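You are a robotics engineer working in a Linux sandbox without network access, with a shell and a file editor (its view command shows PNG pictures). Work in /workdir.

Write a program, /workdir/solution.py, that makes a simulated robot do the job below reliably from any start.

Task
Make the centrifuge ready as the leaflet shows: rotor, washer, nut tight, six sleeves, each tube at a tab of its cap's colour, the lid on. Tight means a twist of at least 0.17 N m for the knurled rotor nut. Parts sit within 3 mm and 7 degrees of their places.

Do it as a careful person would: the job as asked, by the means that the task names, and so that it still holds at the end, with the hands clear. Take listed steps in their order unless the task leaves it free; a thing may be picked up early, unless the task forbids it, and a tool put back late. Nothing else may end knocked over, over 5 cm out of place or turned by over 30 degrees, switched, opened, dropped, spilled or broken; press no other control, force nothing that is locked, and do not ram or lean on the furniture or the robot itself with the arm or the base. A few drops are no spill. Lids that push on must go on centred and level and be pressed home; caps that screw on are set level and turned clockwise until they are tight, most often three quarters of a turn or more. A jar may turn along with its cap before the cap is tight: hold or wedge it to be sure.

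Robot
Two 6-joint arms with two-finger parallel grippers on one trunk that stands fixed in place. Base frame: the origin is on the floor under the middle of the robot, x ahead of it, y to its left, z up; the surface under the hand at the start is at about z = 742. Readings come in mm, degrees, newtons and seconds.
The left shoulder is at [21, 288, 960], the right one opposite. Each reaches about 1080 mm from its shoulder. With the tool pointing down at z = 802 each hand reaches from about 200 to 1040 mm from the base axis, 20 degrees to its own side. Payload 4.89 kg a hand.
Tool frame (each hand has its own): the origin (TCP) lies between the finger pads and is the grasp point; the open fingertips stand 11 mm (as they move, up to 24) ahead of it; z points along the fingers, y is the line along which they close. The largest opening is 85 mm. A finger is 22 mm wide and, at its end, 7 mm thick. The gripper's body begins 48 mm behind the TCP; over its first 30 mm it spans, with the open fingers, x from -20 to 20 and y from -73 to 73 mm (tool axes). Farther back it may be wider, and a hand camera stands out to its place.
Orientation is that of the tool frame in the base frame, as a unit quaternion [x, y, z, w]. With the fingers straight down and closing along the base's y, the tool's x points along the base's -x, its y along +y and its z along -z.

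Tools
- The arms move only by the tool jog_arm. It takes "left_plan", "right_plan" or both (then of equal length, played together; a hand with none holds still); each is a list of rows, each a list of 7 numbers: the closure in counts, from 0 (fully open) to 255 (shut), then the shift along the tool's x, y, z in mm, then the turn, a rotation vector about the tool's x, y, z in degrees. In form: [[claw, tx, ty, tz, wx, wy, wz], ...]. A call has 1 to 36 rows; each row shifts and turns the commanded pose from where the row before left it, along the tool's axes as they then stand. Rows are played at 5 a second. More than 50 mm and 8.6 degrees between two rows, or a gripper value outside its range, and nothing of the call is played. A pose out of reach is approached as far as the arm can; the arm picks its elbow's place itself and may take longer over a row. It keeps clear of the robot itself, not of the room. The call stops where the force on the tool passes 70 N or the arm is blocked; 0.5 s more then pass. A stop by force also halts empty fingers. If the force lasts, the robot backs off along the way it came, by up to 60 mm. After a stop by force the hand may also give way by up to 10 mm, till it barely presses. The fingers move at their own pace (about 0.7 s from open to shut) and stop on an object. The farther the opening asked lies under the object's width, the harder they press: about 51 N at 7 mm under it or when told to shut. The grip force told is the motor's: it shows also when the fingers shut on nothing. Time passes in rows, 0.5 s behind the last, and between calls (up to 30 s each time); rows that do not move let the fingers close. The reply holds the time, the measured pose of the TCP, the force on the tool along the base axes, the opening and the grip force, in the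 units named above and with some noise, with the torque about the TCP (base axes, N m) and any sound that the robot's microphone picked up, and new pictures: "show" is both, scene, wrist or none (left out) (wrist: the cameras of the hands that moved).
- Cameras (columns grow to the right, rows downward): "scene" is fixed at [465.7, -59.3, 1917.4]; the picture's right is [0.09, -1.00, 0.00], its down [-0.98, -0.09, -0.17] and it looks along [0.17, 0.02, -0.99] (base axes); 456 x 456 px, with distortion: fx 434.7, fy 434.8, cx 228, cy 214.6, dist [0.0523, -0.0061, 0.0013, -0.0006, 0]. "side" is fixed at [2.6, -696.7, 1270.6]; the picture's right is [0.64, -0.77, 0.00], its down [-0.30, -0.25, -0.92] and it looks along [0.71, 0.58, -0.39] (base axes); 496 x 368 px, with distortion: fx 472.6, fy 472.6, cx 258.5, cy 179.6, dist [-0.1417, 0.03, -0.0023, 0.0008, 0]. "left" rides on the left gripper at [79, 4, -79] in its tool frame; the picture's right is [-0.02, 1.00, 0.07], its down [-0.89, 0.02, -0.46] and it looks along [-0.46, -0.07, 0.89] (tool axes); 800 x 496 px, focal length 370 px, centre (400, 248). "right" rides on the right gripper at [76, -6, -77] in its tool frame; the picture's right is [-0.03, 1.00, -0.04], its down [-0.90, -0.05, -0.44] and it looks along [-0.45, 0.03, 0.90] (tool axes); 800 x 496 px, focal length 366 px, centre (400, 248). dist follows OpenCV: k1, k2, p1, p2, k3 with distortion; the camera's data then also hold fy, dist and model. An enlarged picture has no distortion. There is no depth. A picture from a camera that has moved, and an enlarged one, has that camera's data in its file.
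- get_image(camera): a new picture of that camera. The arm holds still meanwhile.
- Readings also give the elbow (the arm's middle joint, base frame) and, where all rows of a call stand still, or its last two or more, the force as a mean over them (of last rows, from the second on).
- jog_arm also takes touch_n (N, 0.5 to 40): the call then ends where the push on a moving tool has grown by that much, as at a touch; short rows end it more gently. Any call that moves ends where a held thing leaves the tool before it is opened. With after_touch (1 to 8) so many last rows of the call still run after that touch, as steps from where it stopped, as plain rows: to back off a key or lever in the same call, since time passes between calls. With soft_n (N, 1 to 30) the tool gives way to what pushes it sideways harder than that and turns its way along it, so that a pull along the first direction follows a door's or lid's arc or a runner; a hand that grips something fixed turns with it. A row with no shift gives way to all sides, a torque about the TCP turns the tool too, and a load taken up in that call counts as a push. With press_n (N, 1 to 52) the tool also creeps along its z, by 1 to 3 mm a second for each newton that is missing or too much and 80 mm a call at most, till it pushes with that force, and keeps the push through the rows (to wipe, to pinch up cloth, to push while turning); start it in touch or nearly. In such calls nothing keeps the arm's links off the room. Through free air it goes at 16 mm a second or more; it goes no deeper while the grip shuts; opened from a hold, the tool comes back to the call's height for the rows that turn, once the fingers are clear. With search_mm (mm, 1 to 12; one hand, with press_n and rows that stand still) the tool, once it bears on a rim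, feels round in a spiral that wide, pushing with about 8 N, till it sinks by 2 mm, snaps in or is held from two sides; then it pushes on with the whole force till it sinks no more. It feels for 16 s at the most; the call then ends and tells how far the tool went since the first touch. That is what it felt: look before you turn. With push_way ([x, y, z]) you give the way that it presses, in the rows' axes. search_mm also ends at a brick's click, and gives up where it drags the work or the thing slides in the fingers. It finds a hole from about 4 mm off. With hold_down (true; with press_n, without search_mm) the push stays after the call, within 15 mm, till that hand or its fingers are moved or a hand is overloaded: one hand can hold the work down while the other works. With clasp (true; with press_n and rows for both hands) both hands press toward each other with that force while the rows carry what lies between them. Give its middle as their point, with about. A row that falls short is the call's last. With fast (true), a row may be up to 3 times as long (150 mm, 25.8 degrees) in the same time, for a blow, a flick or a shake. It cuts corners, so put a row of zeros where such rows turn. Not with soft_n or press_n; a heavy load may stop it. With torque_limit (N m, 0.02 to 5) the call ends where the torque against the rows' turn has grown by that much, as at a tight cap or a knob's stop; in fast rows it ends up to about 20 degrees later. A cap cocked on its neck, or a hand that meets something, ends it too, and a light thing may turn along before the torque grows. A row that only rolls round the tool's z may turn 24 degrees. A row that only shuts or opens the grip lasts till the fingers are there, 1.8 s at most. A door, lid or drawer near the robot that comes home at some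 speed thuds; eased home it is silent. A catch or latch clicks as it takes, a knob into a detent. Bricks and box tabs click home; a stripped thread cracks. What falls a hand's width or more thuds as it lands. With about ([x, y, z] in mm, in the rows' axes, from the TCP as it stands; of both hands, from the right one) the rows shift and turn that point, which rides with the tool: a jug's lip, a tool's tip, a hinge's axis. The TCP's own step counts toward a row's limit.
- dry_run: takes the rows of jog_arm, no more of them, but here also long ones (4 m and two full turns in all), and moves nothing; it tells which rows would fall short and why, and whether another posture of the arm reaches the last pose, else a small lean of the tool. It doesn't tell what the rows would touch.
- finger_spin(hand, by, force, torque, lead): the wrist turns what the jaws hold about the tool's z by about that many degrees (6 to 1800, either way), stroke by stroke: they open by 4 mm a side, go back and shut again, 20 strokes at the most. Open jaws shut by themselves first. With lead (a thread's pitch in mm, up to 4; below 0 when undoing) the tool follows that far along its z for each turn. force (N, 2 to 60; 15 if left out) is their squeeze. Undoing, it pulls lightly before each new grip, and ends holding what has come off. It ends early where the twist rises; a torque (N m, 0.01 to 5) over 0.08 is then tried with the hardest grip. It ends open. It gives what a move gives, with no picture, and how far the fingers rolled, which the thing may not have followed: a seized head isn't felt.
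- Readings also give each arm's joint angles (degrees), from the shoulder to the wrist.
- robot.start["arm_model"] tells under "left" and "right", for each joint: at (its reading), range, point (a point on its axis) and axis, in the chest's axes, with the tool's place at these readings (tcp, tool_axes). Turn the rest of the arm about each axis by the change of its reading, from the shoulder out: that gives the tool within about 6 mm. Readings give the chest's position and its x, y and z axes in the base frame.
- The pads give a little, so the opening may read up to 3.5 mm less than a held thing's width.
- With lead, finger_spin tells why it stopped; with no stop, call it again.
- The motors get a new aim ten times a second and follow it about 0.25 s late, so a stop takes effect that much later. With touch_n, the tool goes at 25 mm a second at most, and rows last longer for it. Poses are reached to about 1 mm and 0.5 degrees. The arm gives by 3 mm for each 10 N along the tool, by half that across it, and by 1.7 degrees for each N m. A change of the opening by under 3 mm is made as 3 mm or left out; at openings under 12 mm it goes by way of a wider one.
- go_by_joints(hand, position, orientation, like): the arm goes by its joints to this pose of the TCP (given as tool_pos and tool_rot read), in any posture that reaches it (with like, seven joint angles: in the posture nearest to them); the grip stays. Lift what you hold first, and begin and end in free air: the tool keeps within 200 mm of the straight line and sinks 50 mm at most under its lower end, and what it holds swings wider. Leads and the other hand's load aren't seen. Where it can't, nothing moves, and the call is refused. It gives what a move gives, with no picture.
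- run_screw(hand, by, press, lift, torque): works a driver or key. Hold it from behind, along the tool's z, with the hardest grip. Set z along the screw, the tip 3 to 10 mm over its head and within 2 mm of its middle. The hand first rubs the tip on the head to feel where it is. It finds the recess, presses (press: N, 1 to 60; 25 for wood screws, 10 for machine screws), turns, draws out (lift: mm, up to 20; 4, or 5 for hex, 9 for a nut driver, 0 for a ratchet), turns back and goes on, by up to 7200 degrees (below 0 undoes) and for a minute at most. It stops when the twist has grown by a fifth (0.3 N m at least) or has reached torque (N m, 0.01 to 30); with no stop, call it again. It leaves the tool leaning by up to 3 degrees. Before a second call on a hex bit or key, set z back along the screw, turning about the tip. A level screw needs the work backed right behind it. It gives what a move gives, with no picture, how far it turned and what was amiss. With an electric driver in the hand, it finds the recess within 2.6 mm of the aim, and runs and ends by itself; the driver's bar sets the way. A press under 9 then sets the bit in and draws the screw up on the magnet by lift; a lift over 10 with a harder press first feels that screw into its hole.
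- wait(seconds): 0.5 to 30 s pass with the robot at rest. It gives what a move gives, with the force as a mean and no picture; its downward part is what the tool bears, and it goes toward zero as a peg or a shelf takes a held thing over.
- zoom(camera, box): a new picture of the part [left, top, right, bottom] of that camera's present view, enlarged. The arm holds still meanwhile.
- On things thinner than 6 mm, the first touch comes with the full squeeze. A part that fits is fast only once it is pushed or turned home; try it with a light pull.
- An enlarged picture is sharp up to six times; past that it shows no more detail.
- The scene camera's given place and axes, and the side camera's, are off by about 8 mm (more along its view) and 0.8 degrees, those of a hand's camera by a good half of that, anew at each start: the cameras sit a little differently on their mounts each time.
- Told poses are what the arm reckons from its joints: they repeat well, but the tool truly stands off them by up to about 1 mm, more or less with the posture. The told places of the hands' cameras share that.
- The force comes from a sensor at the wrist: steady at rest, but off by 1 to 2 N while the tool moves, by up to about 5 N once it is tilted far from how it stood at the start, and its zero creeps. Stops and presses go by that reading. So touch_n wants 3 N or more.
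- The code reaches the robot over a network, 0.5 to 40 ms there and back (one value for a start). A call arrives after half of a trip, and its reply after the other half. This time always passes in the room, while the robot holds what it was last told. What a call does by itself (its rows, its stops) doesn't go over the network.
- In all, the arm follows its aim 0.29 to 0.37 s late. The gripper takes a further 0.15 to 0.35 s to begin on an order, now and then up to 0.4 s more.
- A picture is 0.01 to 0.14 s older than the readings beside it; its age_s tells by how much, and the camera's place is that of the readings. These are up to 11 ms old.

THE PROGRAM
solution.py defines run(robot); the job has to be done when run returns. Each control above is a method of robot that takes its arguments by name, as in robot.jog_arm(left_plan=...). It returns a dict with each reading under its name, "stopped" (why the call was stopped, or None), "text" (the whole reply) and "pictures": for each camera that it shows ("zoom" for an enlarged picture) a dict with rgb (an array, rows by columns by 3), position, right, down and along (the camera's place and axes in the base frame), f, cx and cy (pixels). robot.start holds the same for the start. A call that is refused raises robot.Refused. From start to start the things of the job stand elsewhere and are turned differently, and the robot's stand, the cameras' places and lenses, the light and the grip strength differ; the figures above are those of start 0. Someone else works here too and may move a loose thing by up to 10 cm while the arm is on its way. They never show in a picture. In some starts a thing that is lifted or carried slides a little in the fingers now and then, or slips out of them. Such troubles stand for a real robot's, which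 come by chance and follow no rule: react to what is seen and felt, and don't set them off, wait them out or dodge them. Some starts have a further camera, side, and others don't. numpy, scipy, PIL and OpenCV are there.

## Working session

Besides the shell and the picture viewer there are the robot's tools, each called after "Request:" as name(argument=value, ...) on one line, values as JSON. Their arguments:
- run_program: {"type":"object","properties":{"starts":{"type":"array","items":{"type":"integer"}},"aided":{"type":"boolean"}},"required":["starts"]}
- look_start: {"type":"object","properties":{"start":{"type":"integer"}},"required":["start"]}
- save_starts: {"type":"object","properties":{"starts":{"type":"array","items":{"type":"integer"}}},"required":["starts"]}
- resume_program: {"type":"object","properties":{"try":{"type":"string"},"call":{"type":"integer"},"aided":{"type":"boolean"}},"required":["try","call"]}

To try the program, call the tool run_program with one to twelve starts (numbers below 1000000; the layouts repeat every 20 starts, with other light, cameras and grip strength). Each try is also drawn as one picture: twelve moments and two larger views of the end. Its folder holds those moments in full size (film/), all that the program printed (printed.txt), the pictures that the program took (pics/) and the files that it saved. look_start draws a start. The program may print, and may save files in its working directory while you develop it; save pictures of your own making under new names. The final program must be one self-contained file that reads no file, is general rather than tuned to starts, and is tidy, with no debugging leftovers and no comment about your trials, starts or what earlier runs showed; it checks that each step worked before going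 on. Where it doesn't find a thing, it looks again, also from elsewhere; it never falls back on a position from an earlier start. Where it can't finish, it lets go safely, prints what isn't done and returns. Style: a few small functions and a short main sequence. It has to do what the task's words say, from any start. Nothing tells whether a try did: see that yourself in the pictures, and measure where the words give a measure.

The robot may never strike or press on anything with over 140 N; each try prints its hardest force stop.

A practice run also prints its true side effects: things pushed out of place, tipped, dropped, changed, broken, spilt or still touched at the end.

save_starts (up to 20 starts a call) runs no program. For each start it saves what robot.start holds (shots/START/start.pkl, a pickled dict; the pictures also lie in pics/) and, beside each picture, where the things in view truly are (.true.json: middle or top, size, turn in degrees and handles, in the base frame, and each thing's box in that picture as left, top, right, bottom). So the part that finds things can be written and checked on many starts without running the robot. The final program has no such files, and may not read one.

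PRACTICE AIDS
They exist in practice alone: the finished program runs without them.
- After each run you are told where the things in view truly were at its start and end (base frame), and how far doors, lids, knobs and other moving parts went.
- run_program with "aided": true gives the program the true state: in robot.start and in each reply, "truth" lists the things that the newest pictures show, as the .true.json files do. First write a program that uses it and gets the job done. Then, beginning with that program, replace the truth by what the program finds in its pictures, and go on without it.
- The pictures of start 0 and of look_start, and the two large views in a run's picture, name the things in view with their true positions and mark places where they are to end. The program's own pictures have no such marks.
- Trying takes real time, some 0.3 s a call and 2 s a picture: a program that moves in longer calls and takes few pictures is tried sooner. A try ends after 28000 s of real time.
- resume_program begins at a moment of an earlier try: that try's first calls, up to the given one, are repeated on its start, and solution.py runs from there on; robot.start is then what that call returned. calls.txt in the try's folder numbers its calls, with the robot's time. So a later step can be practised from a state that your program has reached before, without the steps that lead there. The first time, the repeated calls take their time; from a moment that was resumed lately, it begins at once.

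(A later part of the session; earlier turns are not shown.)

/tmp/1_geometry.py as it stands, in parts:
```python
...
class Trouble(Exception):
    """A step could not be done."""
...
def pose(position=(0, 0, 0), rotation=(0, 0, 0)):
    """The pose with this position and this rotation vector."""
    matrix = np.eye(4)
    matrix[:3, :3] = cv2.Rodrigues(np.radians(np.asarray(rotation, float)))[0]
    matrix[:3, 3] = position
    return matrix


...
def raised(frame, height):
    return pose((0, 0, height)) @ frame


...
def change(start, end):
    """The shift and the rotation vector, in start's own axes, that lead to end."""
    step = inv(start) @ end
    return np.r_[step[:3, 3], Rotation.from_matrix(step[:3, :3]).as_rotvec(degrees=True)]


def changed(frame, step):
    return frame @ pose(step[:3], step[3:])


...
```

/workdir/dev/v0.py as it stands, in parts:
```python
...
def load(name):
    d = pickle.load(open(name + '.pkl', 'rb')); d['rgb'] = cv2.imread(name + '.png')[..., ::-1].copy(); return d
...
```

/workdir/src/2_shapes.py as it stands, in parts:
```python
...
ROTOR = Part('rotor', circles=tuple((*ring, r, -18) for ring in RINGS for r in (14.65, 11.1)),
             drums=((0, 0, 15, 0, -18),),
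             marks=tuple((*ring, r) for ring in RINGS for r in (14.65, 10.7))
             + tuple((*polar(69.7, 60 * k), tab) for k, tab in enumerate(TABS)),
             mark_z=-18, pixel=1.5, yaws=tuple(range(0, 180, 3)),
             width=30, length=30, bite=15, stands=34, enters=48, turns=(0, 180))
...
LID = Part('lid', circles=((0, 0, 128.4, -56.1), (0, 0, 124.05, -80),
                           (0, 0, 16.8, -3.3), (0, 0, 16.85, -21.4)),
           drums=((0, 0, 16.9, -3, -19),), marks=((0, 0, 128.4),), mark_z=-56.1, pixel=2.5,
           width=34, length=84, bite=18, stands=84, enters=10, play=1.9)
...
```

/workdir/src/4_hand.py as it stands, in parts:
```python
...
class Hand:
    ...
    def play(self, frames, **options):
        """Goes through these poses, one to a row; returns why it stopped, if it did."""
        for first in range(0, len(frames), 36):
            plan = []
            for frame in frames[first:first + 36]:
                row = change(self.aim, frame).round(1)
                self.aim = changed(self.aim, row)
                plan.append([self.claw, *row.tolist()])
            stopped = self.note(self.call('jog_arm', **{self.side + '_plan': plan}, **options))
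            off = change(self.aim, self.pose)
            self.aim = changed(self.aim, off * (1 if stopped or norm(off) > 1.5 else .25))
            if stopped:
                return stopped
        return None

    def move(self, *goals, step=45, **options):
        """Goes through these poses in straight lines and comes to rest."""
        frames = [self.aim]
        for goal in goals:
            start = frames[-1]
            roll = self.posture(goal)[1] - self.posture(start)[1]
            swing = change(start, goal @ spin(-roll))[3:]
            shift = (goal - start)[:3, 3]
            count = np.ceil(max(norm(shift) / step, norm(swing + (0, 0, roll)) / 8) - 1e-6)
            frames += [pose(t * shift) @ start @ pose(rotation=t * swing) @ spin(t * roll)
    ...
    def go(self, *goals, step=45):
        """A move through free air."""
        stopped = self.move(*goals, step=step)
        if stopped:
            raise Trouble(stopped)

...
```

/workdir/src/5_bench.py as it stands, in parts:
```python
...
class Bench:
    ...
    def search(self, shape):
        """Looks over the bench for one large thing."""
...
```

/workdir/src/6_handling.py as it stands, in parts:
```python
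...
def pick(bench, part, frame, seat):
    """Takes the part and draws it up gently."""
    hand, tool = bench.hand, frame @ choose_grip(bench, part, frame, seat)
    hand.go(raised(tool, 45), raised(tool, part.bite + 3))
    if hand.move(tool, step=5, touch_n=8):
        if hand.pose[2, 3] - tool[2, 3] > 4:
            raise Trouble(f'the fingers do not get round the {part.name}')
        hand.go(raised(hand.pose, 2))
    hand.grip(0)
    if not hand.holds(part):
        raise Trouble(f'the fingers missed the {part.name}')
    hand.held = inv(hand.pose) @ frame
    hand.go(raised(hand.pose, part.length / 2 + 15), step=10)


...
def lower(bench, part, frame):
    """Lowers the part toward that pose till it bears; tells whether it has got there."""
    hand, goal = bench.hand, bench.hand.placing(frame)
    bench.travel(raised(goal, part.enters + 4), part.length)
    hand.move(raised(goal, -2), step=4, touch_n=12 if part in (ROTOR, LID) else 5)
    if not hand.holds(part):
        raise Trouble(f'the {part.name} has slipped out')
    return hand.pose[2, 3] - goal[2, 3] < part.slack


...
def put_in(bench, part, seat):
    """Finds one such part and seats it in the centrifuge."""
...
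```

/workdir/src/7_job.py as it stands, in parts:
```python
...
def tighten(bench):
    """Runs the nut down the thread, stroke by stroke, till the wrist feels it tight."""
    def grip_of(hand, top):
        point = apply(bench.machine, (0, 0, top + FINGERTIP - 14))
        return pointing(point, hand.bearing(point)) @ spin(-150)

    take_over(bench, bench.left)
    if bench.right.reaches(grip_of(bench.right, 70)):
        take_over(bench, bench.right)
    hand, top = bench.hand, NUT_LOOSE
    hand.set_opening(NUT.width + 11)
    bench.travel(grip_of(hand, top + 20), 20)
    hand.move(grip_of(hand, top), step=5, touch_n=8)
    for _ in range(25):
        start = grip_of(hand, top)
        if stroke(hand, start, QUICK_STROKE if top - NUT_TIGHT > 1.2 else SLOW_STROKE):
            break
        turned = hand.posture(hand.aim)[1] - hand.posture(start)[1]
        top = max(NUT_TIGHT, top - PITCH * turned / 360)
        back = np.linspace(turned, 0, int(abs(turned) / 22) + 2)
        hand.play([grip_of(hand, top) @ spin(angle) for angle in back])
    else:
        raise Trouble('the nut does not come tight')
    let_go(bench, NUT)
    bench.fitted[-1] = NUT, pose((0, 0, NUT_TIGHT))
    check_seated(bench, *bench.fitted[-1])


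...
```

```bash
cd /workdir && grep -E '^    #(9[3-9]|10[0-9]|11[0-3]) ' runs/019_start52/printed.txt | cut -c1-260; sed -n 93,118p runs/019_start52/calls.txt | cut -c1-330
```

```text
    #93 150s r 5 {'touch_n': 8} [598.1  10.2 910.7] l[0.  0.2] y177.4 F[-0.5, -0.3, 0.2] T[0.05, -0.08, 0.02] gap 45.1 j7 -149.9 
    #94 152s r 1  [597.9  10.8 911.3] l[0. 0.] y177.4 F[0.0, 4.3, 1.9] T[-0.02, 0.01, 0.0] gap 31.5 j7 -149.9 
    #95 156s r 18 {'torque_limit': 0.12} [598.1  10.9 910. ] l[-0.  0.] y-112.4 F[-0.6, 4.1, 1.6] T[-0.02, -0.05, 0.05] gap 31.5 j7 139.9 
    #96 158s r 1  [598.  11. 910.] l[ 0. -0.] y-112.6 F[-0.6, -0.3, 0.1] T[0.04, -0.08, 0.02] gap 44.8 j7 140.1 
    #97 162s r 15  [598.1   9.6 909.8] l[-0.1 -0.1] y177.5 F[-0.1, 0.0, -0.5] T[0.0, -0.02, 0.01] gap 44.8 j7 -150.1 
    #98 163s r 1  [598.3  10.9 909.7] l[-0.1 -0.3] y177.5 F[0.6, 6.8, 0.2] T[0.02, 0.01, -0.01] gap 31.8 j7 -150.1 
    #99 168s r 18 {'torque_limit': 0.12} [598.3  11.3 908.7] l[ 0.2 -0.3] y-112.4 F[3.5, 9.2, -0.2] T[0.11, 0.26, 0.02] gap 31.5 j7 139.8 
    #100 170s r 1  [598.3  11.4 908.7] l[ 0.2 -0.3] y-112.4 F[-0.2, -0.2, -0.1] T[0.04, -0.05, 0.0] gap 44.8 j7 139.8 
    #101 174s r 15  [598.4   8.9 909.1] l[0.2 0.1] y177.3 F[0.1, 0.0, -0.3] T[0.02, 0.02, -0.01] gap 44.8 j7 -150.0 
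    #102 176s r 1  [598.4  10.9 909.8] l[ 0.2 -0.2] y177.3 F[1.0, 5.8, 0.0] T[0.15, -0.01, -0.01] gap 30.8 j7 -149.9 
    #103 181s r 18 {'torque_limit': 0.12} [598.3  11.2 908.4] l[-0.  -0.2] y-112.4 F[0.1, 8.2, 0.3] T[0.03, -0.06, 0.03] gap 30.8 j7 139.9 
    #104 182s r 1  [598.3  11.3 908.4] l[-0.  -0.2] y-112.6 F[-0.6, -0.6, 0.0] T[0.1, -0.1, 0.01] gap 44.1 j7 140.1 
    #105 186s r 15  [598.5   7.7 907.7] l[-0.1  0.3] y177.5 F[-0.3, 0.0, -0.3] T[0.01, -0.04, 0.01] gap 44.1 j7 -150.2 
    #106 188s r 1  [598.7  10.9 908.4] l[-0.2 -0.2] y177.6 F[4.3, 12.6, -0.3] T[0.0, -0.13, 0.01] gap 31.8 j7 -150.2 
    #107 194s r 18 {'torque_limit': 0.12} [598.3  11.4 907.3] l[-0.2 -0.1] y-112.6 F[4.1, 14.6, -0.2] T[0.13, 0.03, 0.03] gap 31.8 j7 140.0 
    #108 196s r 1  [598.3  11.5 907.3] l[-0.2 -0.1] y-112.6 F[-0.1, 0.1, -0.6] T[-0.01, -0.02, 0.01] gap 44.8 j7 140.1 
    #109 200s r 15  [597.9   6.6 906.1] l[0.2 0.5] y177.2 F[-0.4, -0.1, 0.0] T[0.03, -0.06, 0.01] gap 44.8 j7 -150.0 
    #110 201s r 1  [597.7  11.  907. ] l[ 0.2 -0.1] y177.5 F[-0.8, 11.8, 0.8] T[-0.08, -0.36, 0.01] gap 31.5 j7 -150.1 
    #111 205s r 18 {'torque_limit': 0.12} [598.   10.4 906. ] l[-0.  0.] y-112.7 F[-1.1, 14.4, -0.1] T[0.18, -0.01, 0.04] gap 31.5 j7 140.1 
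    #112 207s r 1  [598.   10.5 906. ] l[-0.  0.] y-112.7 F[-0.4, -0.2, -0.2] T[0.03, -0.06, 0.01] gap 44.4 j7 140.2 
    #113 211s r 15  [598.6   5.  905.3] l[0.  0.5] y177.4 F[-0.6, 0.1, 0.4] T[0.0, -0.1, 0.01] gap 44.4 j7 -150.1 
93 149.5 s jog_arm
94 151.6 s jog_arm
95 156.3 s jog_arm
96 158.0 s jog_arm
97 161.7 s jog_arm
98 163.2 s jog_arm
99 168.2 s jog_arm
100 169.9 s jog_arm
101 173.6 s jog_arm
102 175.7 s jog_arm
103 180.8 s jog_arm
104 182.5 s jog_arm
105 186.2 s jog_arm
106 188.1 s jog_arm
107 194.0 s jog_arm
108 195.9 s jog_arm
109 199.6 s jog_arm
110 201.0 s jog_arm
111 205.3 s jog_arm
112 207.0 s jog_arm
113 210.7 s jog_arm
114 212.2 s jog_arm
115 218.8 s jog_arm
116 220.5 s jog_arm
117 224.2 s jog_arm
118 225.7 s jog_arm
```

```bash
cd /workdir && cat > dev/nutlog.py <<'EOF'
import sys, re, glob, numpy as np
for d in sorted(sum([glob.glob('/workdir/runs/%s*' % a) for a in sys.argv[1:]], [])):
    txt = open(d + '/printed.txt').read()
    if 'tighten(' not in txt: continue
    sec = txt[txt.index('tighten('):]; sec = sec[:sec.index('put_in(')] if 'put_in(' in sec else sec
    F = []; tw = []; ts = []
    for l in sec.split('\n'):
        m = re.search(r'#\d+ (\d+)s (.) (\d+) .*F(\[.*?\]) T(\[.*?\]) gap (\S+)', l)
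        if m and float(m[6]) < 34:
            f, t = eval(m[4]), eval(m[5]); tw.append(t[2]); ts.append(int(m[1]))
            if int(m[3]) > 5: F.append(round(np.hypot(f[0], f[1])))
            hand = m[2]
    print(d.split('/')[-1], hand, 'side force', F, 'twist', tw[-3:], 'time', ts[-1] - ts[0])
EOF
python dev/nutlog.py 015 019
```

```text
015_start20 r side force [1, 1, 1, 0, 1, 1, 1, 1] twist [0.18, 0.17, 1.03] time 93
015_start35 r side force [7, 7, 7, 7, 9, 8, 9, 0] twist [0.15, 0.14, 0.76] time 93
015_start41 r side force [3, 3, 0, 1, 3, 3, 0, 0] twist [0.28, 0.29, 0.49] time 100
015_start42 r side force [1, 1, 1, 1, 2, 3, 2, 0] twist [-0.12, 0.36, 1.26] time 90
015_start43 l side force [3, 3, 3, 3, 4, 6, 3, 1] twist [0.25, 0.24, 1.08] time 94
015_start44 r side force [3, 1, 3, 3, 5, 7, 3, 8, 1] twist [0.2, 0.35, 1.32] time 110
015_start45 r side force [0, 1, 1, 3, 1, 3, 2, 1] twist [0.13, 0.14, 0.95] time 89
015_start46 r side force [1, 1, 0, 1, 1, 1, 1, 0] twist [0.24, 0.25, 0.42] time 98
015_start47 r side force [5, 3, 1, 4, 3, 3, 4, 0] twist [0.19, 0.18, 1.28] time 94
015_start48 r side force [4, 5, 16, 23, 29, 30, 3, 4, 14, 17, 1, 4, 18, 1, 1] twist [0.17, 0.16, 0.65] time 174
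019_start49 r side force [3, 5, 5, 8, 9, 8, 10, 4, 1] twist [0.17, 0.08, 0.54] time 101
019_start50 r side force [2, 3, 4, 3, 2, 0, 3, 0, 0, 1] twist [0.17, 0.27, 0.59] time 108
019_start51 r side force [3, 3, 3, 4, 1, 5, 0, 1, 1] twist [0.08, 0.07, 0.47] time 87
019_start52 r side force [4, 10, 8, 15, 14, 20, 15, 12, 12, 1] twist [0.22, 0.22, 0.79] time 132
019_start53 r side force [4, 4, 9, 5, 7, 11, 8, 9, 0] twist [0.17, 0.3, 0.82] time 106
019_start54 r side force [5, 2, 3, 5, 6, 5, 3, 3, 0] twist [0.16, 0.17, 0.53] time 98
019_start55 r side force [4, 3, 4, 3, 3, 3, 3, 1] twist [0.32, 0.3, 0.66] time 112
019_start56 r side force [1, 3, 5, 3, 1, 3, 1, 3, 1] twist [0.27, 0.28, 0.56] time 100
019_start57 r side force [1, 1, 1, 0, 2, 3, 1, 3, 1] twist [0.18, 0.18, 0.53] time 95
019_start58 l side force [1, 3, 1, 1, 4, 3, 2, 5, 1] twist [0.26, 0.27, 0.56] time 97
019_start59 r side force [2, 1, 3, 4, 2, 4, 3, 5, 1] twist [0.21, 0.2, 0.5] time 95
019_start60 r side force [3, 3, 0, 6, 4, 1, 3, 5, 1] twist [0.23, 0.23, 0.46] time 95
```

```bash
cd /workdir && awk '/^put_in\(rotor/,/^put_in\(washer/' runs/019_start55/printed.txt | cut -c1-175 | tail -32; grep -n "best_fit(spindle" runs/019_start55/printed.txt | cut -c1-200
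```

```text
  sightings(rotor, v30) -> ([ 703.8 -109.4  769.2] l[-0.2 -0.1] y57.6)
    #31 46s r 4  [ 705.  -108.8  821.6] l[-0.1 -0.1] y42.7 F[-0.4, 0.5, 0.3] T[-0.07, -0.06, 0.01] gap 39.7 j7 -27.8 
  best_fit(rotor, (v30, v32)) -> ([ 703.8 -109.5  768.7] l[-0.4 -0.1] y57.6, 0.84)
  approach(rotor) -> [ 703.8 -109.5  768.7] l[-0.4 -0.1] y57.6
  choose_grip(rotor, [ 703.8 -109.5  768.7] l[-0.4 -0.1] y57.6) -> [-0.   0.   8.5] l[ 0. -0.] y165.0
    #33 48s r 3  [ 703.5 -109.6  795.5] l[-0.7  0.2] y42.7 F[-0.3, 0.1, 0.3] T[-0.01, -0.05, 0.02] gap 39.7 j7 -27.6 
    #34 50s r 5 {'touch_n': 8} [ 703.9 -109.6  777.4] l[-0.7  0.2] y42.7 F[0.0, 0.2, 0.1] T[-0.02, 0.01, 0.02] gap 39.7 j7 -27.6 
    #35 51s r 1  [ 704.  -109.6  777.4] l[-0.5 -0.3] y42.7 F[-0.4, 0.6, 0.1] T[-0.05, -0.03, 0.01] gap 30.1 j7 -27.8 
    #36 53s r 5  [ 703.5 -109.6  807.2] l[-0.5 -0.3] y42.7 F[0.1, 0.4, -1.8] T[-0.05, 0.01, -0.02] gap 30.1 j7 -27.8 
  pick(rotor) -> [0.2 0.3 8.7] l[-0.2  0.1] y165.1
    #37 56s r 12  [534.4 123.8 954.8] l[ 0.1 -0.2] y65.8 F[0.0, -0.2, -1.5] T[0.02, 0.0, 0.01] gap 29.6 j7 -27.6 
  best_fit(centrifuge, (v38)) -> ([533.  123.  887.2] l[0. 0.] y80.7, 0.88)
  best_fit(rotor, (v38)) -> ([534.  123.6 946.2] l[ 0.2 -0.4] y79.7, 0.38)
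  best_fit(rotor, (v38)) -> ([533.9 123.3 946.3] l[0.1 0.1] y84.0, 0.83)
  best_fit(rotor, (v38)) -> ([533.9 123.3 946.3] l[0.2 0.1] y84.0, 0.83)
  line_up(rotor) -> [0.7 0.2 8.5] l[-0.3  0.1] y161.8
    #39 59s r 4  [534.2 124.  929.8] l[ 0.1 -0.1] y62.3 F[0.1, -0.1, -1.2] T[0.01, 0.02, 0.02] gap 29.6 j7 -24.1 
    #40 62s r 15 {'touch_n': 12} [533.3 123.9 901.7] l[ 0.6 -0.1] y62.4 F[-3.1, -0.5, -2.6] T[-0.05, 0.03, 0.0] gap 29.6 j7 -24.3 ["stopped in row 10 (right hand): the force o
  lower(rotor) -> False
    #41 63s r 4  [534.1 123.1 954.9] l[-0.5 -0.6] y62.3 F[-0.2, -0.2, -1.8] T[0.03, -0.01, 0.0] gap 29.6 j7 -24.2 
  best_fit(centrifuge, (v42)) -> ([532.9 122.9 887.4] l[0. 0.] y80.7, 0.87)
  best_fit(rotor, (v42)) -> ([533.7 122.6 946.6] l[-0.3 -0.1] y80.7, 0.83)
  best_fit(rotor, (v42)) -> ([533.7 122.6 946.7] l[-0.3 -0. ] y80.7, 0.83)
  line_up(rotor) -> [0.7 0.1 8.2] l[-0.5  0.1] y161.6
    #43 66s r 4  [533.9 123.2 930. ] l[-0.8 -0.7] y62.4 F[0.2, 0.1, -1.1] T[-0.01, 0.02, 0.01] gap 29.6 j7 -24.2 
    #44 70s r 15 {'touch_n': 12} [533.  123.4 877.4] l[-0.5 -0.7] y62.4 F[-4.0, -1.7, 2.9] T[-0.07, 0.15, 0.02] gap 29.6 j7 -24.3 
  lower(rotor) -> True
    #45 72s r 1  [532.9 123.4 877.5] l[-0.5 -0.7] y62.4 F[-0.4, 0.2, 0.1] T[-0.02, -0.06, 0.01] gap 39.7 j7 -24.2 
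    #46 73s r 3  [533.8 123.8 942.7] l[-0.5 -0.7] y62.4 F[-0.3, -0.1, -0.2] T[0.01, -0.03, 0.0] gap 39.7 j7 -24.2 
  best_fit(rotor, (v47)) -> ([532.9 123.3 869.1] l[-0.3 -0.3] y80.9, 0.85)
  check_seated(rotor) -> None
put_in(washer, [  0.   0. -13.] l[0. 0.] y0.0) ... #47 73s
21:  best_fit(spindle, (v18, v21, v24)) -> ([532.9 123.4 886.3] l[0. 0.] y81.6, 0.70)
```

```bash
cd /workdir && awk '/^put_in\(lid/,/^END/' runs/019_start53/printed.txt | grep -v '^\.\.\.' | sed -E 's/ T\[[^]]*\]//' | cut -c1-150 | sed -n '14,50p'
```

```text
    #366 598s l 7  [738.1 229.  881.5] l[0.1 0.1] y-0.0 F[-0.1, 0.0, -2.7] gap 33.1 j7 4.7 
  pick(lid) -> [ 0.2 -0.2  6.1] l[ 0.1 -0. ] y179.9
    #367 600s l 12  [ 736.7  195.4 1008.9] l[-0.2  0. ] y-2.7 F[0.2, -0.1, -0.4] gap 0.0 j7 4.7 ['stopped in row 4 (left hand): the held thing left th
TROUBLE stopped in row 4 (left hand): the held thing left the tool; the commanded pose is now the measured one
    #368 602s l 1  [ 736.8  195.5 1008.9] l[-0.2  0. ] y-2.9 F[-0.1, 0.1, -0.3] gap 43.7 j7 4.7 
    #369 603s l 3  [ 736.8  195.2 1055.6] l[-0.3  0. ] y-2.9 F[-0.1, 0.1, -0.9] gap 43.7 j7 4.7 
    #370 605s l 9  [ 730.7 -113.5 1013.5] l[ 0.1 -0.1] y-29.5 F[-0.2, -0.1, -0.8] gap 43.7 j7 -0.1 
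  best_fit(centrifuge, (v371)) -> ([ 728.3 -111.3  885.1] l[0. 0.] y104.9, 0.68)
take_over() ... #371 605s
put_in(lid, [ 0.  0. 59.] l[0. 0.] y0.0) ... #371 605s
  choose_grip(lid, [738.2 228.7 818.3] l[-0.   0.2] y0.0) -> [-0.   0.   5.5] l[0. 0.] y180.0
    #372 608s l 10  [738.2 229.1 924.6] l[-0.1  0.3] y-0.1 F[0.0, -0.5, -1.1] gap 43.7 j7 4.6 
  sightings(lid, v373) -> ([721.3 228.8 818. ] l[0.1 0.1] y-0.0)
  choose_grip(lid, [721.3 228.8 818. ] l[0.1 0.1] y-0.0) -> [-0.   0.   5.5] l[0. 0.] y180.0
    #374 610s l 3  [721.3 228.8 924.7] l[-0.1  0.3] y-0.1 F[0.4, 0.0, -0.9] gap 43.7 j7 4.6 
  sightings(lid, v375) -> ([721.2 229.1 818. ] l[0.  0.1] y0.0)
    #376 611s l 3  [721.3 228.9 868.2] l[ 0.1 -0. ] y-0.2 F[0.0, 0.1, 0.1] gap 43.7 j7 4.7 
  best_fit(lid, (v375, v377)) -> ([721.4 229.3 818.1] l[0.1 0. ] y-0.0, 0.75)
  approach(lid) -> [721.4 229.3 818.1] l[0.1 0. ] y-0.0
  choose_grip(lid, [721.4 229.3 818.1] l[0.1 0. ] y-0.0) -> [-0.   0.   5.5] l[0. 0.] y180.0
    #378 613s l 3  [721.2 229.7 844.2] l[ 0.2 -0.1] y-0.1 F[0.1, -0.2, 0.0] gap 43.7 j7 4.7 
    #379 615s l 6 {'touch_n': 8} [721.7 228.9 823.7] l[ 0.2 -0.1] y-0.2 F[-0.3, 0.3, 0.1] gap 43.7 j7 4.8 
    #380 616s l 1  [721.7 228.9 823.9] l[ 0.1 -0.2] y0.3 F[-0.1, -0.3, -0.4] gap 32.7 j7 5.3 
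    #381 618s l 7  [721.1 228.8 880.3] l[ 0.1 -0.1] y0.2 F[-0.1, 0.1, -0.5] gap 0.0 j7 5.2 ['stopped in row 7 (left hand): the held thing left the too
TROUBLE stopped in row 7 (left hand): the held thing left the tool; the commanded pose is now the measured one
    #382 619s l 1  [721.1 228.9 880.5] l[ 0.2 -0.1] y0.2 F[0.1, 0.2, -0.5] gap 43.3 j7 5.2 
    #383 621s l 5  [ 721.   228.3 1055.2] l[ 0.1 -0.1] y0.3 F[0.3, -0.3, -0.9] gap 43.3 j7 5.2 
    #384 624s l 10  [ 730.4 -113.2 1012.5] l[ 0.1 -0. ] y-29.5 F[-0.2, 0.1, -0.4] gap 43.3 j7 0.0 
  best_fit(centrifuge, (v385)) -> ([ 728.8 -110.3  885.3] l[0. 0.] y105.0, 0.69)
take_over() ... #385 624s
put_in(lid, [ 0.  0. 59.] l[0. 0.] y0.0) ... #385 624s
  choose_grip(lid, [721.4 229.3 818.1] l[0.1 0. ] y-0.0) -> [-0.   0.   5.5] l[0. 0.] y180.0
    #386 627s l 10  [721.2 229.7 925.4] l[-0.1 -0.1] y-0.0 F[-0.3, -0.6, -0.5] gap 43.3 j7 4.9 
  sightings(lid, v387) -> ([716.5 220.5 818.2] l[-0.   0.2] y0.0)
  choose_grip(lid, [716.5 220.5 818.2] l[-0.   0.2] y0.0) -> [-0.   0.   5.5] l[0. 0.] y180.0
    #388 628s l 3  [715.9 220.6 925.4] l[0.  0.3] y-0.0 F[0.2, -0.4, -0.8] gap 43.3 j7 5.6 
  sightings(lid, v389) -> ([716.5 220.5 817.9] l[-0.   0.1] y0.0)
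```

```bash
cd /workdir && cat > /tmp/ts.py <<'EOF'
import re, glob, numpy as np
np.set_printoptions(precision=1, suppress=True)
rows=[]
for f in sorted(glob.glob('runs/01[5789]*/printed.txt')):
    calls=[]
    for l in open(f):
        m = re.match(r'    #(\d+) \d+s (.) (\d+) (\{.*?\})? ?\[(.*?)\] l\[(.*?)\] y(\S+)(.*)', l)
        if m: calls.append((int(m[1]), int(m[3]), m[4] or '', np.array(list(map(float, (m[5]+' '+m[6]+' '+m[7]).split()))), m[8]))
    for i,c in enumerate(calls[:-2]):
        if 'touch_n' in c[2] and 'stopped' in c[4] and calls[i+1][1]==1:
            d1=c[3]-calls[i-1][3]; d15=calls[i+1][3]-calls[i-1][3]; d2=calls[i+2][3]-calls[i-1][3]
            if abs(d2[:2]).max()<5: rows.append(np.r_[d1,d2])
r=np.array(rows); print(len(r))
for k,n,th in (0,'x',1),(1,'y',1),(3,'lx',.45),(4,'ly',.45),(5,'yaw',.45):
    s=abs(r[:,k])>th
    print(n, s.sum(), 'slope', round((r[s,k]*r[s,k+6]).sum()/(r[s,k]**2).sum(),2), 'sd d1',r[:,k].std().round(2), 'sd d2', r[:,k+6].std().round(2), 'sd d2-d1', (r[:,k+6]-r[:,k]).std().round(2))
s=np.abs(r[:,:2]).max(1)>1.4
print(r[s][:,[0,1,6,7]][:20])
EOF
python /tmp/ts.py; grep -h "force on the tool changed" runs/019_start55/printed.txt | head -1 | cut -c130-400
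```

```text
150
x 5 slope 0.65 sd d1 0.45 sd d2 0.43 sd d2-d1 0.27
y 2 slope 1.0 sd d1 0.34 sd d2 0.36 sd d2-d1 0.27
lx 3 slope 1.0 sd d1 0.12 sd d2 0.11 sd d2-d1 0.05
ly 5 slope 1.0 sd d1 0.14 sd d2 0.14 sd d2-d1 0.04
yaw 7 slope 1.0 sd d1 0.13 sd d2 0.13 sd d2-d1 0.04
[]
 ["stopped in row 10 (right hand): the force on the tool changed by as much as was asked; the commanded pose now lies on the row's line, as far along as the tool got"]
```

```bash
cd /workdir && python - <<'EOF'
import re
p='src/4_hand.py'; s=open(p).read()
s=s.replace("""            off = change(self.aim, self.pose)
            self.aim = changed(self.aim, off * (1 if stopped or norm(off) > 1.5 else .25))
            if stopped:
                return stopped
""","""            if stopped:
                self.aim = self.pose
                return stopped
""")
s=s.replace("""        if stopped:
            raise Trouble(stopped)

""","""        if stopped:
            raise Trouble(stopped)
        drift = change(self.aim, self.pose)
        self.aim = changed(self.aim, drift * (1 if norm(drift) > 1.5 else .25))

    def descend(self, goal, force):
        \"\"\"Goes straight down toward the goal; tells whether it met that force on the way.\"\"\"
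        touched = self.move(goal, step=4, touch_n=force)
        if touched:
            self.aim = raised(goal, self.pose[2, 3] - goal[2, 3])
        return touched

""")
open(p,'w').write(s)
p='src/6_handling.py'; s=open(p).read()
s=s.replace("if hand.move(tool, step=5, touch_n=8):","if hand.descend(tool, 8):")
s=s.replace("hand.move(raised(goal, -2), step=4, touch_n=12 if part in (ROTOR, LID) else 5)","hand.descend(raised(goal, -2), 12 if part in (ROTOR, LID) else 5)")
open(p,'w').write(s)
p='src/7_job.py'; s=open(p).read()
s=s.replace("hand.move(grip_of(hand, top), step=5, touch_n=8)","hand.descend(grip_of(hand, top), 8)")
open(p,'w').write(s)
EOF
dev/build.sh; grep -n "touch_n\|descend" src/*.py
cat > dev/margins.py <<'EOF'
import sys, re, glob, numpy as np, collections
S = collections.defaultdict(list)
for d in sorted(sum([glob.glob('/workdir/runs/%s*' % a) for a in sys.argv[1:]], [])):
    L = [l for l in open(d + '/printed.txt') if not l.startswith('    ')]
    for a, b in zip(L, L[1:]):
        m = re.match(r'  best_fit\((.*?), \((.*?)\)\) -> .*, (\S+)\)$', a.strip('\n'))
        n = re.match(r'\s*(\w+)', b)
        if m and n:
            kind = n[1] if n[1] in ('approach', 'line_up', 'check_seated', 'washer_pose') else 'machine' if m[1] in ('centrifuge', 'spindle') else None
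            if kind: S[kind, m[1].split()[-1]].append((float(m[3]), d.split('_start')[1] + ':' + m[2].split()[-1]))
for k in sorted(S):
    v = sorted(S[k]); print(k, len(v), 'median', v[len(v) // 2][0], 'low', v[:3])
EOF
python dev/margins.py 019
```

```text
1162 solution.py
src/4_hand.py:101:    def descend(self, goal, force):
src/4_hand.py:103:        touched = self.move(goal, step=4, touch_n=force)
src/6_handling.py:71:    if hand.descend(tool, 8):
src/6_handling.py:111:    hand.descend(raised(goal, -2), 12 if part in (ROTOR, LID) else 5)
src/7_job.py:72:    hand.descend(grip_of(hand, top), 8)
('approach', 'lid') 14 median 0.76 low [(0.73, '57:v345'), (0.73, '58:v354'), (0.74, '50:v370')]
('approach', 'nut') 12 median 0.74 low [(0.58, '57:v63'), (0.64, '51:v63'), (0.66, '54:v63')]
('approach', 'rotor') 13 median 0.84 low [(0.69, '51:v32'), (0.8, '54:v32'), (0.8, '57:v32')]
('approach', 'sleeve') 73 median 0.74 low [(0.49, '51:v166'), (0.49, '57:v140'), (0.56, '51:v214')]
('approach', 'tube') 72 median 0.74 low [(0.61, '55:v257'), (0.66, '51:v231'), (0.67, '54:v234')]
('check_seated', 'lid') 12 median 0.7 low [(0.65, '49:v366'), (0.68, '59:v357'), (0.68, '60:v354')]
('check_seated', 'nut') 24 median 0.65 low [(0.55, '57:v136'), (0.56, '58:v136'), (0.56, '60:v75')]
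('check_seated', 'rotor') 12 median 0.84 low [(0.82, '51:v43'), (0.83, '49:v43'), (0.83, '59:v43')]
('check_seated', 'sleeve') 72 median 0.8 low [(0.49, '58:v235'), (0.73, '52:v197'), (0.74, '51:v178')]
('check_seated', 'tube') 72 median 0.62 low [(0.54, '53:v283'), (0.54, '53:v353'), (0.54, '59:v280')]
('check_seated', 'washer') 12 median 0.81 low [(0.68, '51:v59'), (0.76, '57:v59'), (0.78, '55:v63')]
('line_up', 'lid') 12 median 0.68 low [(0.63, '59:v352'), (0.64, '49:v359'), (0.64, '53:v404')]
('line_up', 'nut') 12 median 0.72 low [(0.59, '54:v70'), (0.65, '57:v70'), (0.67, '52:v70')]
('line_up', 'rotor') 13 median 0.81 low [(0.75, '51:v38'), (0.79, '57:v38'), (0.79, '58:v38')]
('line_up', 'sleeve') 72 median 0.81 low [(0.69, '58:v230'), (0.7, '54:v208'), (0.72, '58:v166')]
('line_up', 'tube') 72 median 0.67 low [(0.51, '50:v356'), (0.55, '53:v348'), (0.57, '50:v284')]
('line_up', 'washer') 12 median 0.89 low [(0.81, '57:v54'), (0.82, '54:v54'), (0.84, '51:v54')]
('machine', 'centrifuge') 233 median 0.72 low [(0.49, '55:v373'), (0.53, '59:v352'), (0.54, '50:v376')]
('machine', 'spindle') 12 median 0.75 low [(0.62, '51:v24'), (0.66, '57:v24'), (0.7, '53:v24')]
('washer_pose', 'washer') 12 median 0.9 low [(0.85, '57:v47'), (0.88, '53:v59'), (0.88, '54:v47')]
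```

```bash
cd /workdir && ls dev shots | tr '\n' ' '; echo; cat dev/off.py; python - <<'EOF'
import json, glob, numpy as np
for s in range(20):
    T={}
    for f in glob.glob(f'shots/{s}/pics/*.true.json'):
        d=json.load(open(f)); d=d if isinstance(d,list) else d.get('things')
        for t in d: T.setdefault(t['name'],{})[tuple(np.round(t['centre']).astype(int))]=t.get('yaw')
    g=lambda n:[list(map(int,k[:2])) for k in T.get(n,{})]
    tubes=np.array(sum([g(n) for n in T if 'sample' in n],[]))
    print(s,'C',g('benchtop centrifuge'),'R',g('six-armed rotor'),'W',g('rotor washer'),'L',g('domed centrifuge lid'),'tubes',tubes.min(0) if len(tubes) else '',tubes.max(0) if len(tubes) else '')
EOF
```

```text
dev: base.py bench_slide.py build.sh c0.npy e1.py e2.py e3.py e4.py ev.py exp_drop.py exp_faults.py inh.py m1.py m2.py m3.py m4.py m5.py margins.py nutlog.py off.py offs.py sheet.py slides.py t1.py t2.py t3.py t4.py t5.py tail.py v0.py  shots: 0 1 10 11 12 13 14 15 16 17 18 19 2 3 4 5 6 7 8 9 
import sys, glob, json, pickle, time, os
import numpy as np, cv2
np.set_printoptions(precision=2, suppress=True, linewidth=200)
exec(''.join(open(f).read() for f in sorted(glob.glob('/workdir/src/*.py'))))
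class H:
    def __init__(s): s.mount = np.eye(4)
def quatpose(p, q):
    T = np.eye(4); T[:3, :3] = Rotation.from_quat(q).as_matrix(); T[:3, 3] = p; return T
def mk(pic, read, side, h):
    h.pose = quatpose(read[side + '_tool_pos'], read[side + '_tool_rot']); h.gap = read[side + '_finger_gap']
    return View(pic, h)
def old(name, h, side='right'):
    d = pickle.load(open('/workdir/runs/' + name + '.pkl', 'rb')); d['rgb'] = cv2.imread('/workdir/runs/' + name + '.png')[..., ::-1].copy()
    return mk(d, d['read'], side, h)
def shot(s):
    d = pickle.load(open(f'/workdir/shots/{s}/start.pkl', 'rb')); T = {}
    for f in glob.glob(f'/workdir/shots/{s}/pics/*.true.json'):
        for t in json.load(open(f))['things']: T[(t['name'], tuple(t['centre']))] = t
    return {k: mk(d['pictures'][k], d, k, H()) for k in ('left', 'right')}, list(T.values())
def show(T): return '%s lean %s yaw %.1f' % (T[:3, 3], np.degrees(T[:2, 2]).round(1), heading(T[:, 0]))
def overlay(view, items, crop=40, size=None, mask=True, rot=True):
    im = view.rgb[..., ::-1].copy()
    if mask: im[view.free == 0] = (im[view.free == 0] * .7 + (60, 0, 60)).clip(0, 255)
    px = [view.outline(s, T)[1] for s, T in items]
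    lo, hi = np.zeros(2, int), np.array(im.shape[1::-1])
    if crop and len(px) and len(np.concatenate(px)):
        a = np.concatenate(px); lo = np.maximum(a.min(0) - crop, 0).astype(int); hi = np.minimum(a.max(0) + crop, hi).astype(int)
    im = im[lo[1]:hi[1], lo[0]:hi[0]]
    k = 1 if size is None else min(size[0] / im.shape[1], size[1] / im.shape[0])
    im = cv2.resize(im, None, fx=k, fy=k, interpolation=cv2.INTER_CUBIC if k > 1 else cv2.INTER_AREA)
    for p in px:
        for u, v in (p - lo + .5) * k - .5: cv2.circle(im, (int(round(u * 16)), int(round(v * 16))), 16, (0, 255, 0), -1, cv2.LINE_AA, 4)
    return im[::-1, ::-1].copy() if rot else im
def sheet(name, ims, cols, labels=None):
    h, w = max(i.shape[0] for i in ims), max(i.shape[1] for i in ims)
    W = np.zeros((h * ((len(ims) + cols - 1) // cols), w * cols, 3), np.uint8)
    for k, i in enumerate(ims):
        y, x = k // cols * h, k % cols * w
        W[y:y + i.shape[0], x:x + i.shape[1]] = i
        if labels: cv2.putText(W, str(labels[k]), (x + 3, y + 14), 0, .45, (0, 255, 255), 1, cv2.LINE_AA)
    cv2.imwrite('/workdir/pics/%s.png' % name, W)
def tune(make, p0, groups, doubt, reach=1., sig=.5, it=6):
    """groups: list of (guess pose, views). Fits shape parameters together with the poses."""
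    p0 = np.array(p0, float) + .013; p = p0.copy(); X = np.zeros((len(groups), 6)); doubt = np.array(doubt, float)
    def raw(sh, eye):
        keep = Shape.hides; Shape.hides = lambda s, P, e: np.zeros(len(P), bool)
        P = sh.outline(eye)[0]; Shape.hides = keep; return P
    for k in range(it):
        A, b, w = [], [], []
        sh = make(*p)
        for gi, (G, views) in enumerate(groups):
            T = lambda x: G @ pose(*np.split(x * doubt, 2)); F = T(X[gi])
            for v in views:
                P, px, n = v.outline(sh, F)
                if not len(P): continue
                eye = apply(inv(F), v.camera[:3, 3]); R0 = raw(sh, eye)
                idx = np.argmin(norm(P[:, None] - R0[None], axis=2), 1)
                sc = v.f / norm(eye); width = max(2, reach * sc * (1 if k < 2 else .5))
                q, tr = v.snap(px, n, width)
                m = lambda F_, P_: ((v.project(apply(F_, P_)) - q) * n).sum(1)
                m0 = m(F, P); J = np.zeros((len(P), len(p) + X.size))
                for j in range(len(p)): J[:, j] = (m(F, raw(make(*(p + 1e-5 * np.eye(len(p))[j])), eye)[idx]) - m0) / 1e-5
                for j in range(6): J[:, len(p) + 6 * gi + j] = (m(T(X[gi] + .01 * np.eye(6)[j]), P) - m0) / .01
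                A.append(J); b.append(m0); w.append(tr / (.7 + .1 * sc) ** 2 / (1 + (m0 / width / .6) ** 2) ** 2)
        A, b, w = np.concatenate(A), np.concatenate(b), np.concatenate(w)
        pr = np.r_[np.full(len(p), .1), np.ones(X.size)]; x0 = np.r_[p - p0, X.ravel()]
        Hs = A.T * w @ A + np.diag(pr); d = -np.linalg.solve(Hs, A.T * w @ b + pr * x0)
        p += d[:len(p)]; X += d[len(p):].reshape(X.shape)
    print('params', p, '+-', np.sqrt(np.diag(inv(Hs)))[:len(p)])
    return p, [G @ pose(*np.split(x * doubt, 2)) for (G, _), x in zip(groups, X)]
def held(v, d): return v.tool @ pose((0, 0, d), (0, 180, 0))
class Run:
    def __init__(s, name):
        s.dir = glob.glob('/workdir/runs/%s*' % name)[0]; s.meta = {m['n']: m for m in pickle.load(open(s.dir + '/views.pkl', 'rb')) if m['n']}
        s.h = {}
        for m in s.meta.values(): s.h.setdefault(m['side'], H()).mount = m['mount']
        files = sorted([f for f in glob.glob(s.dir + '/pics/*.png') if 'scene' not in f and 'side' not in f], key=lambda f: int(os.path.basename(f).split('_')[0]))
        s.files = dict(zip(sorted(s.meta), files[-len(s.meta):]))
    def __call__(s, n):
        m = s.meta[n]; h = s.h[m['side']]; h.pose, h.gap = m['tool'], m['gap']
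        return View(dict(m['pic'], rgb=cv2.imread(s.files[n])[..., ::-1].copy()), h)
import re
def inhand(run, name):
    """(guess from the upright pick, views) for each first in-hand look at that part"""
    R = Run(run); out = []; last = None; fresh = False
    for l in open(R.dir + '/printed.txt'):
        m = re.match(r'  pick\((.*)\) -> \[(.*?)\] l\[(.*?)\]', l)
        if m: fresh = name in m[1]; p = np.array(m[2].split(), float); ln = np.radians(np.array(m[3].split(), float))
        m = re.match(r'  best_fit\((.*?), \(v(\d+)(, v(\d+))?\)\)', l)
        if m and fresh and name in m[1]:
            vs = [R(int(n)) for n in (m[2], m[4]) if n]; fresh = False
            z = np.r_[ln, -np.sqrt(1 - ln @ ln)]; x = np.cross((0, 1, 0), z); x /= norm(x); T = np.eye(4); T[:3] = np.c_[x, np.cross(z, x), z, p]
            out.append((vs[0].tool @ T, vs))
    return out
0 C [[765, -45]] R [[783, -300]] W [[832, -430]] L [[708, 308]] tubes [ 605 -459] [ 608 -244]
1 C [[677, 26]] R [[761, -234]] W [[812, -350]] L [[646, 380]] tubes [ 528 -399] [ 548 -185]
2 C [[750, 49]] R [[818, -220]] W [[870, -335]] L [[694, 407]] tubes [ 623 -431] [ 667 -221]
3 C [[789, 131]] R [[842, -160]] W [[883, -273]] L [[691, 437]] tubes [ 649 -303] [660 -88]
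4 C [[768, -59]] R [[837, -290]] W [[881, -403]] L [[752, 285]] tubes [ 606 -454] [ 642 -242]
5 C [[657, 1]] R [[721, -311]] W [[750, -438]] L [[700, 307]] tubes [ 468 -430] [ 504 -218]
6 C [[739, 25]] R [[822, -263]] W [[856, -387]] L [[772, 377]] tubes [ 605 -376] [ 627 -162]
7 C [[729, -11]] R [[754, -286]] W [[794, -397]] L [[722, 342]] tubes [ 569 -394] [ 577 -179]
8 C [[559, -115]] R [[626, -380]] W [[670, -486]] L [[634, 211]] tubes [ 409 -519] [ 428 -305]
9 C [[579, 29]] R [[759, -196]] W [[761, -345]] L [[559, 402]] tubes [ 510 -413] [ 535 -199]
10 C [[724, 115]] R [[775, -193]] W [[828, -316]] L [[699, 422]] tubes [ 550 -314] [ 580 -101]
11 C [[713, -23]] R [[732, -329]] W [[752, -452]] L [[662, 270]] tubes [ 508 -461] [ 520 -246]
12 C [[592, 10]] R [[656, -282]] W [[689, -416]] L [[686, 284]] tubes [ 447 -434] [ 455 -219]
13 C [[723, -112]] R [[782, -397]] W [[769, -530]] L [[739, 229]] tubes [ 522 -484] [ 593 -281]
14 C [[750, -34]] R [[772, -270]] W [[797, -389]] L [[685, 334]] tubes [ 536 -440] [ 538 -225]
15 C [[539, 123]] R [[704, -109]] W [[765, -225]] L [[533, 476]] tubes [ 459 -294] [487 -81]
16 C [[727, -23]] R [[805, -303]] W [[834, -428]] L [[740, 350]] tubes [ 572 -449] [ 599 -236]
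17 C [[582, 36]] R [[587, -271]] W [[608, -403]] L [[577, 362]] tubes [ 360 -362] [ 400 -151]
18 C [[702, 202]] R [[846, -72]] W [[884, -184]] L [[731, 510]] tubes [ 582 -267] [653 -64]
19 C [[679, 39]] R [[712, -212]] W [[769, -323]] L [[671, 388]] tubes [ 476 -394] [ 515 -182]
```

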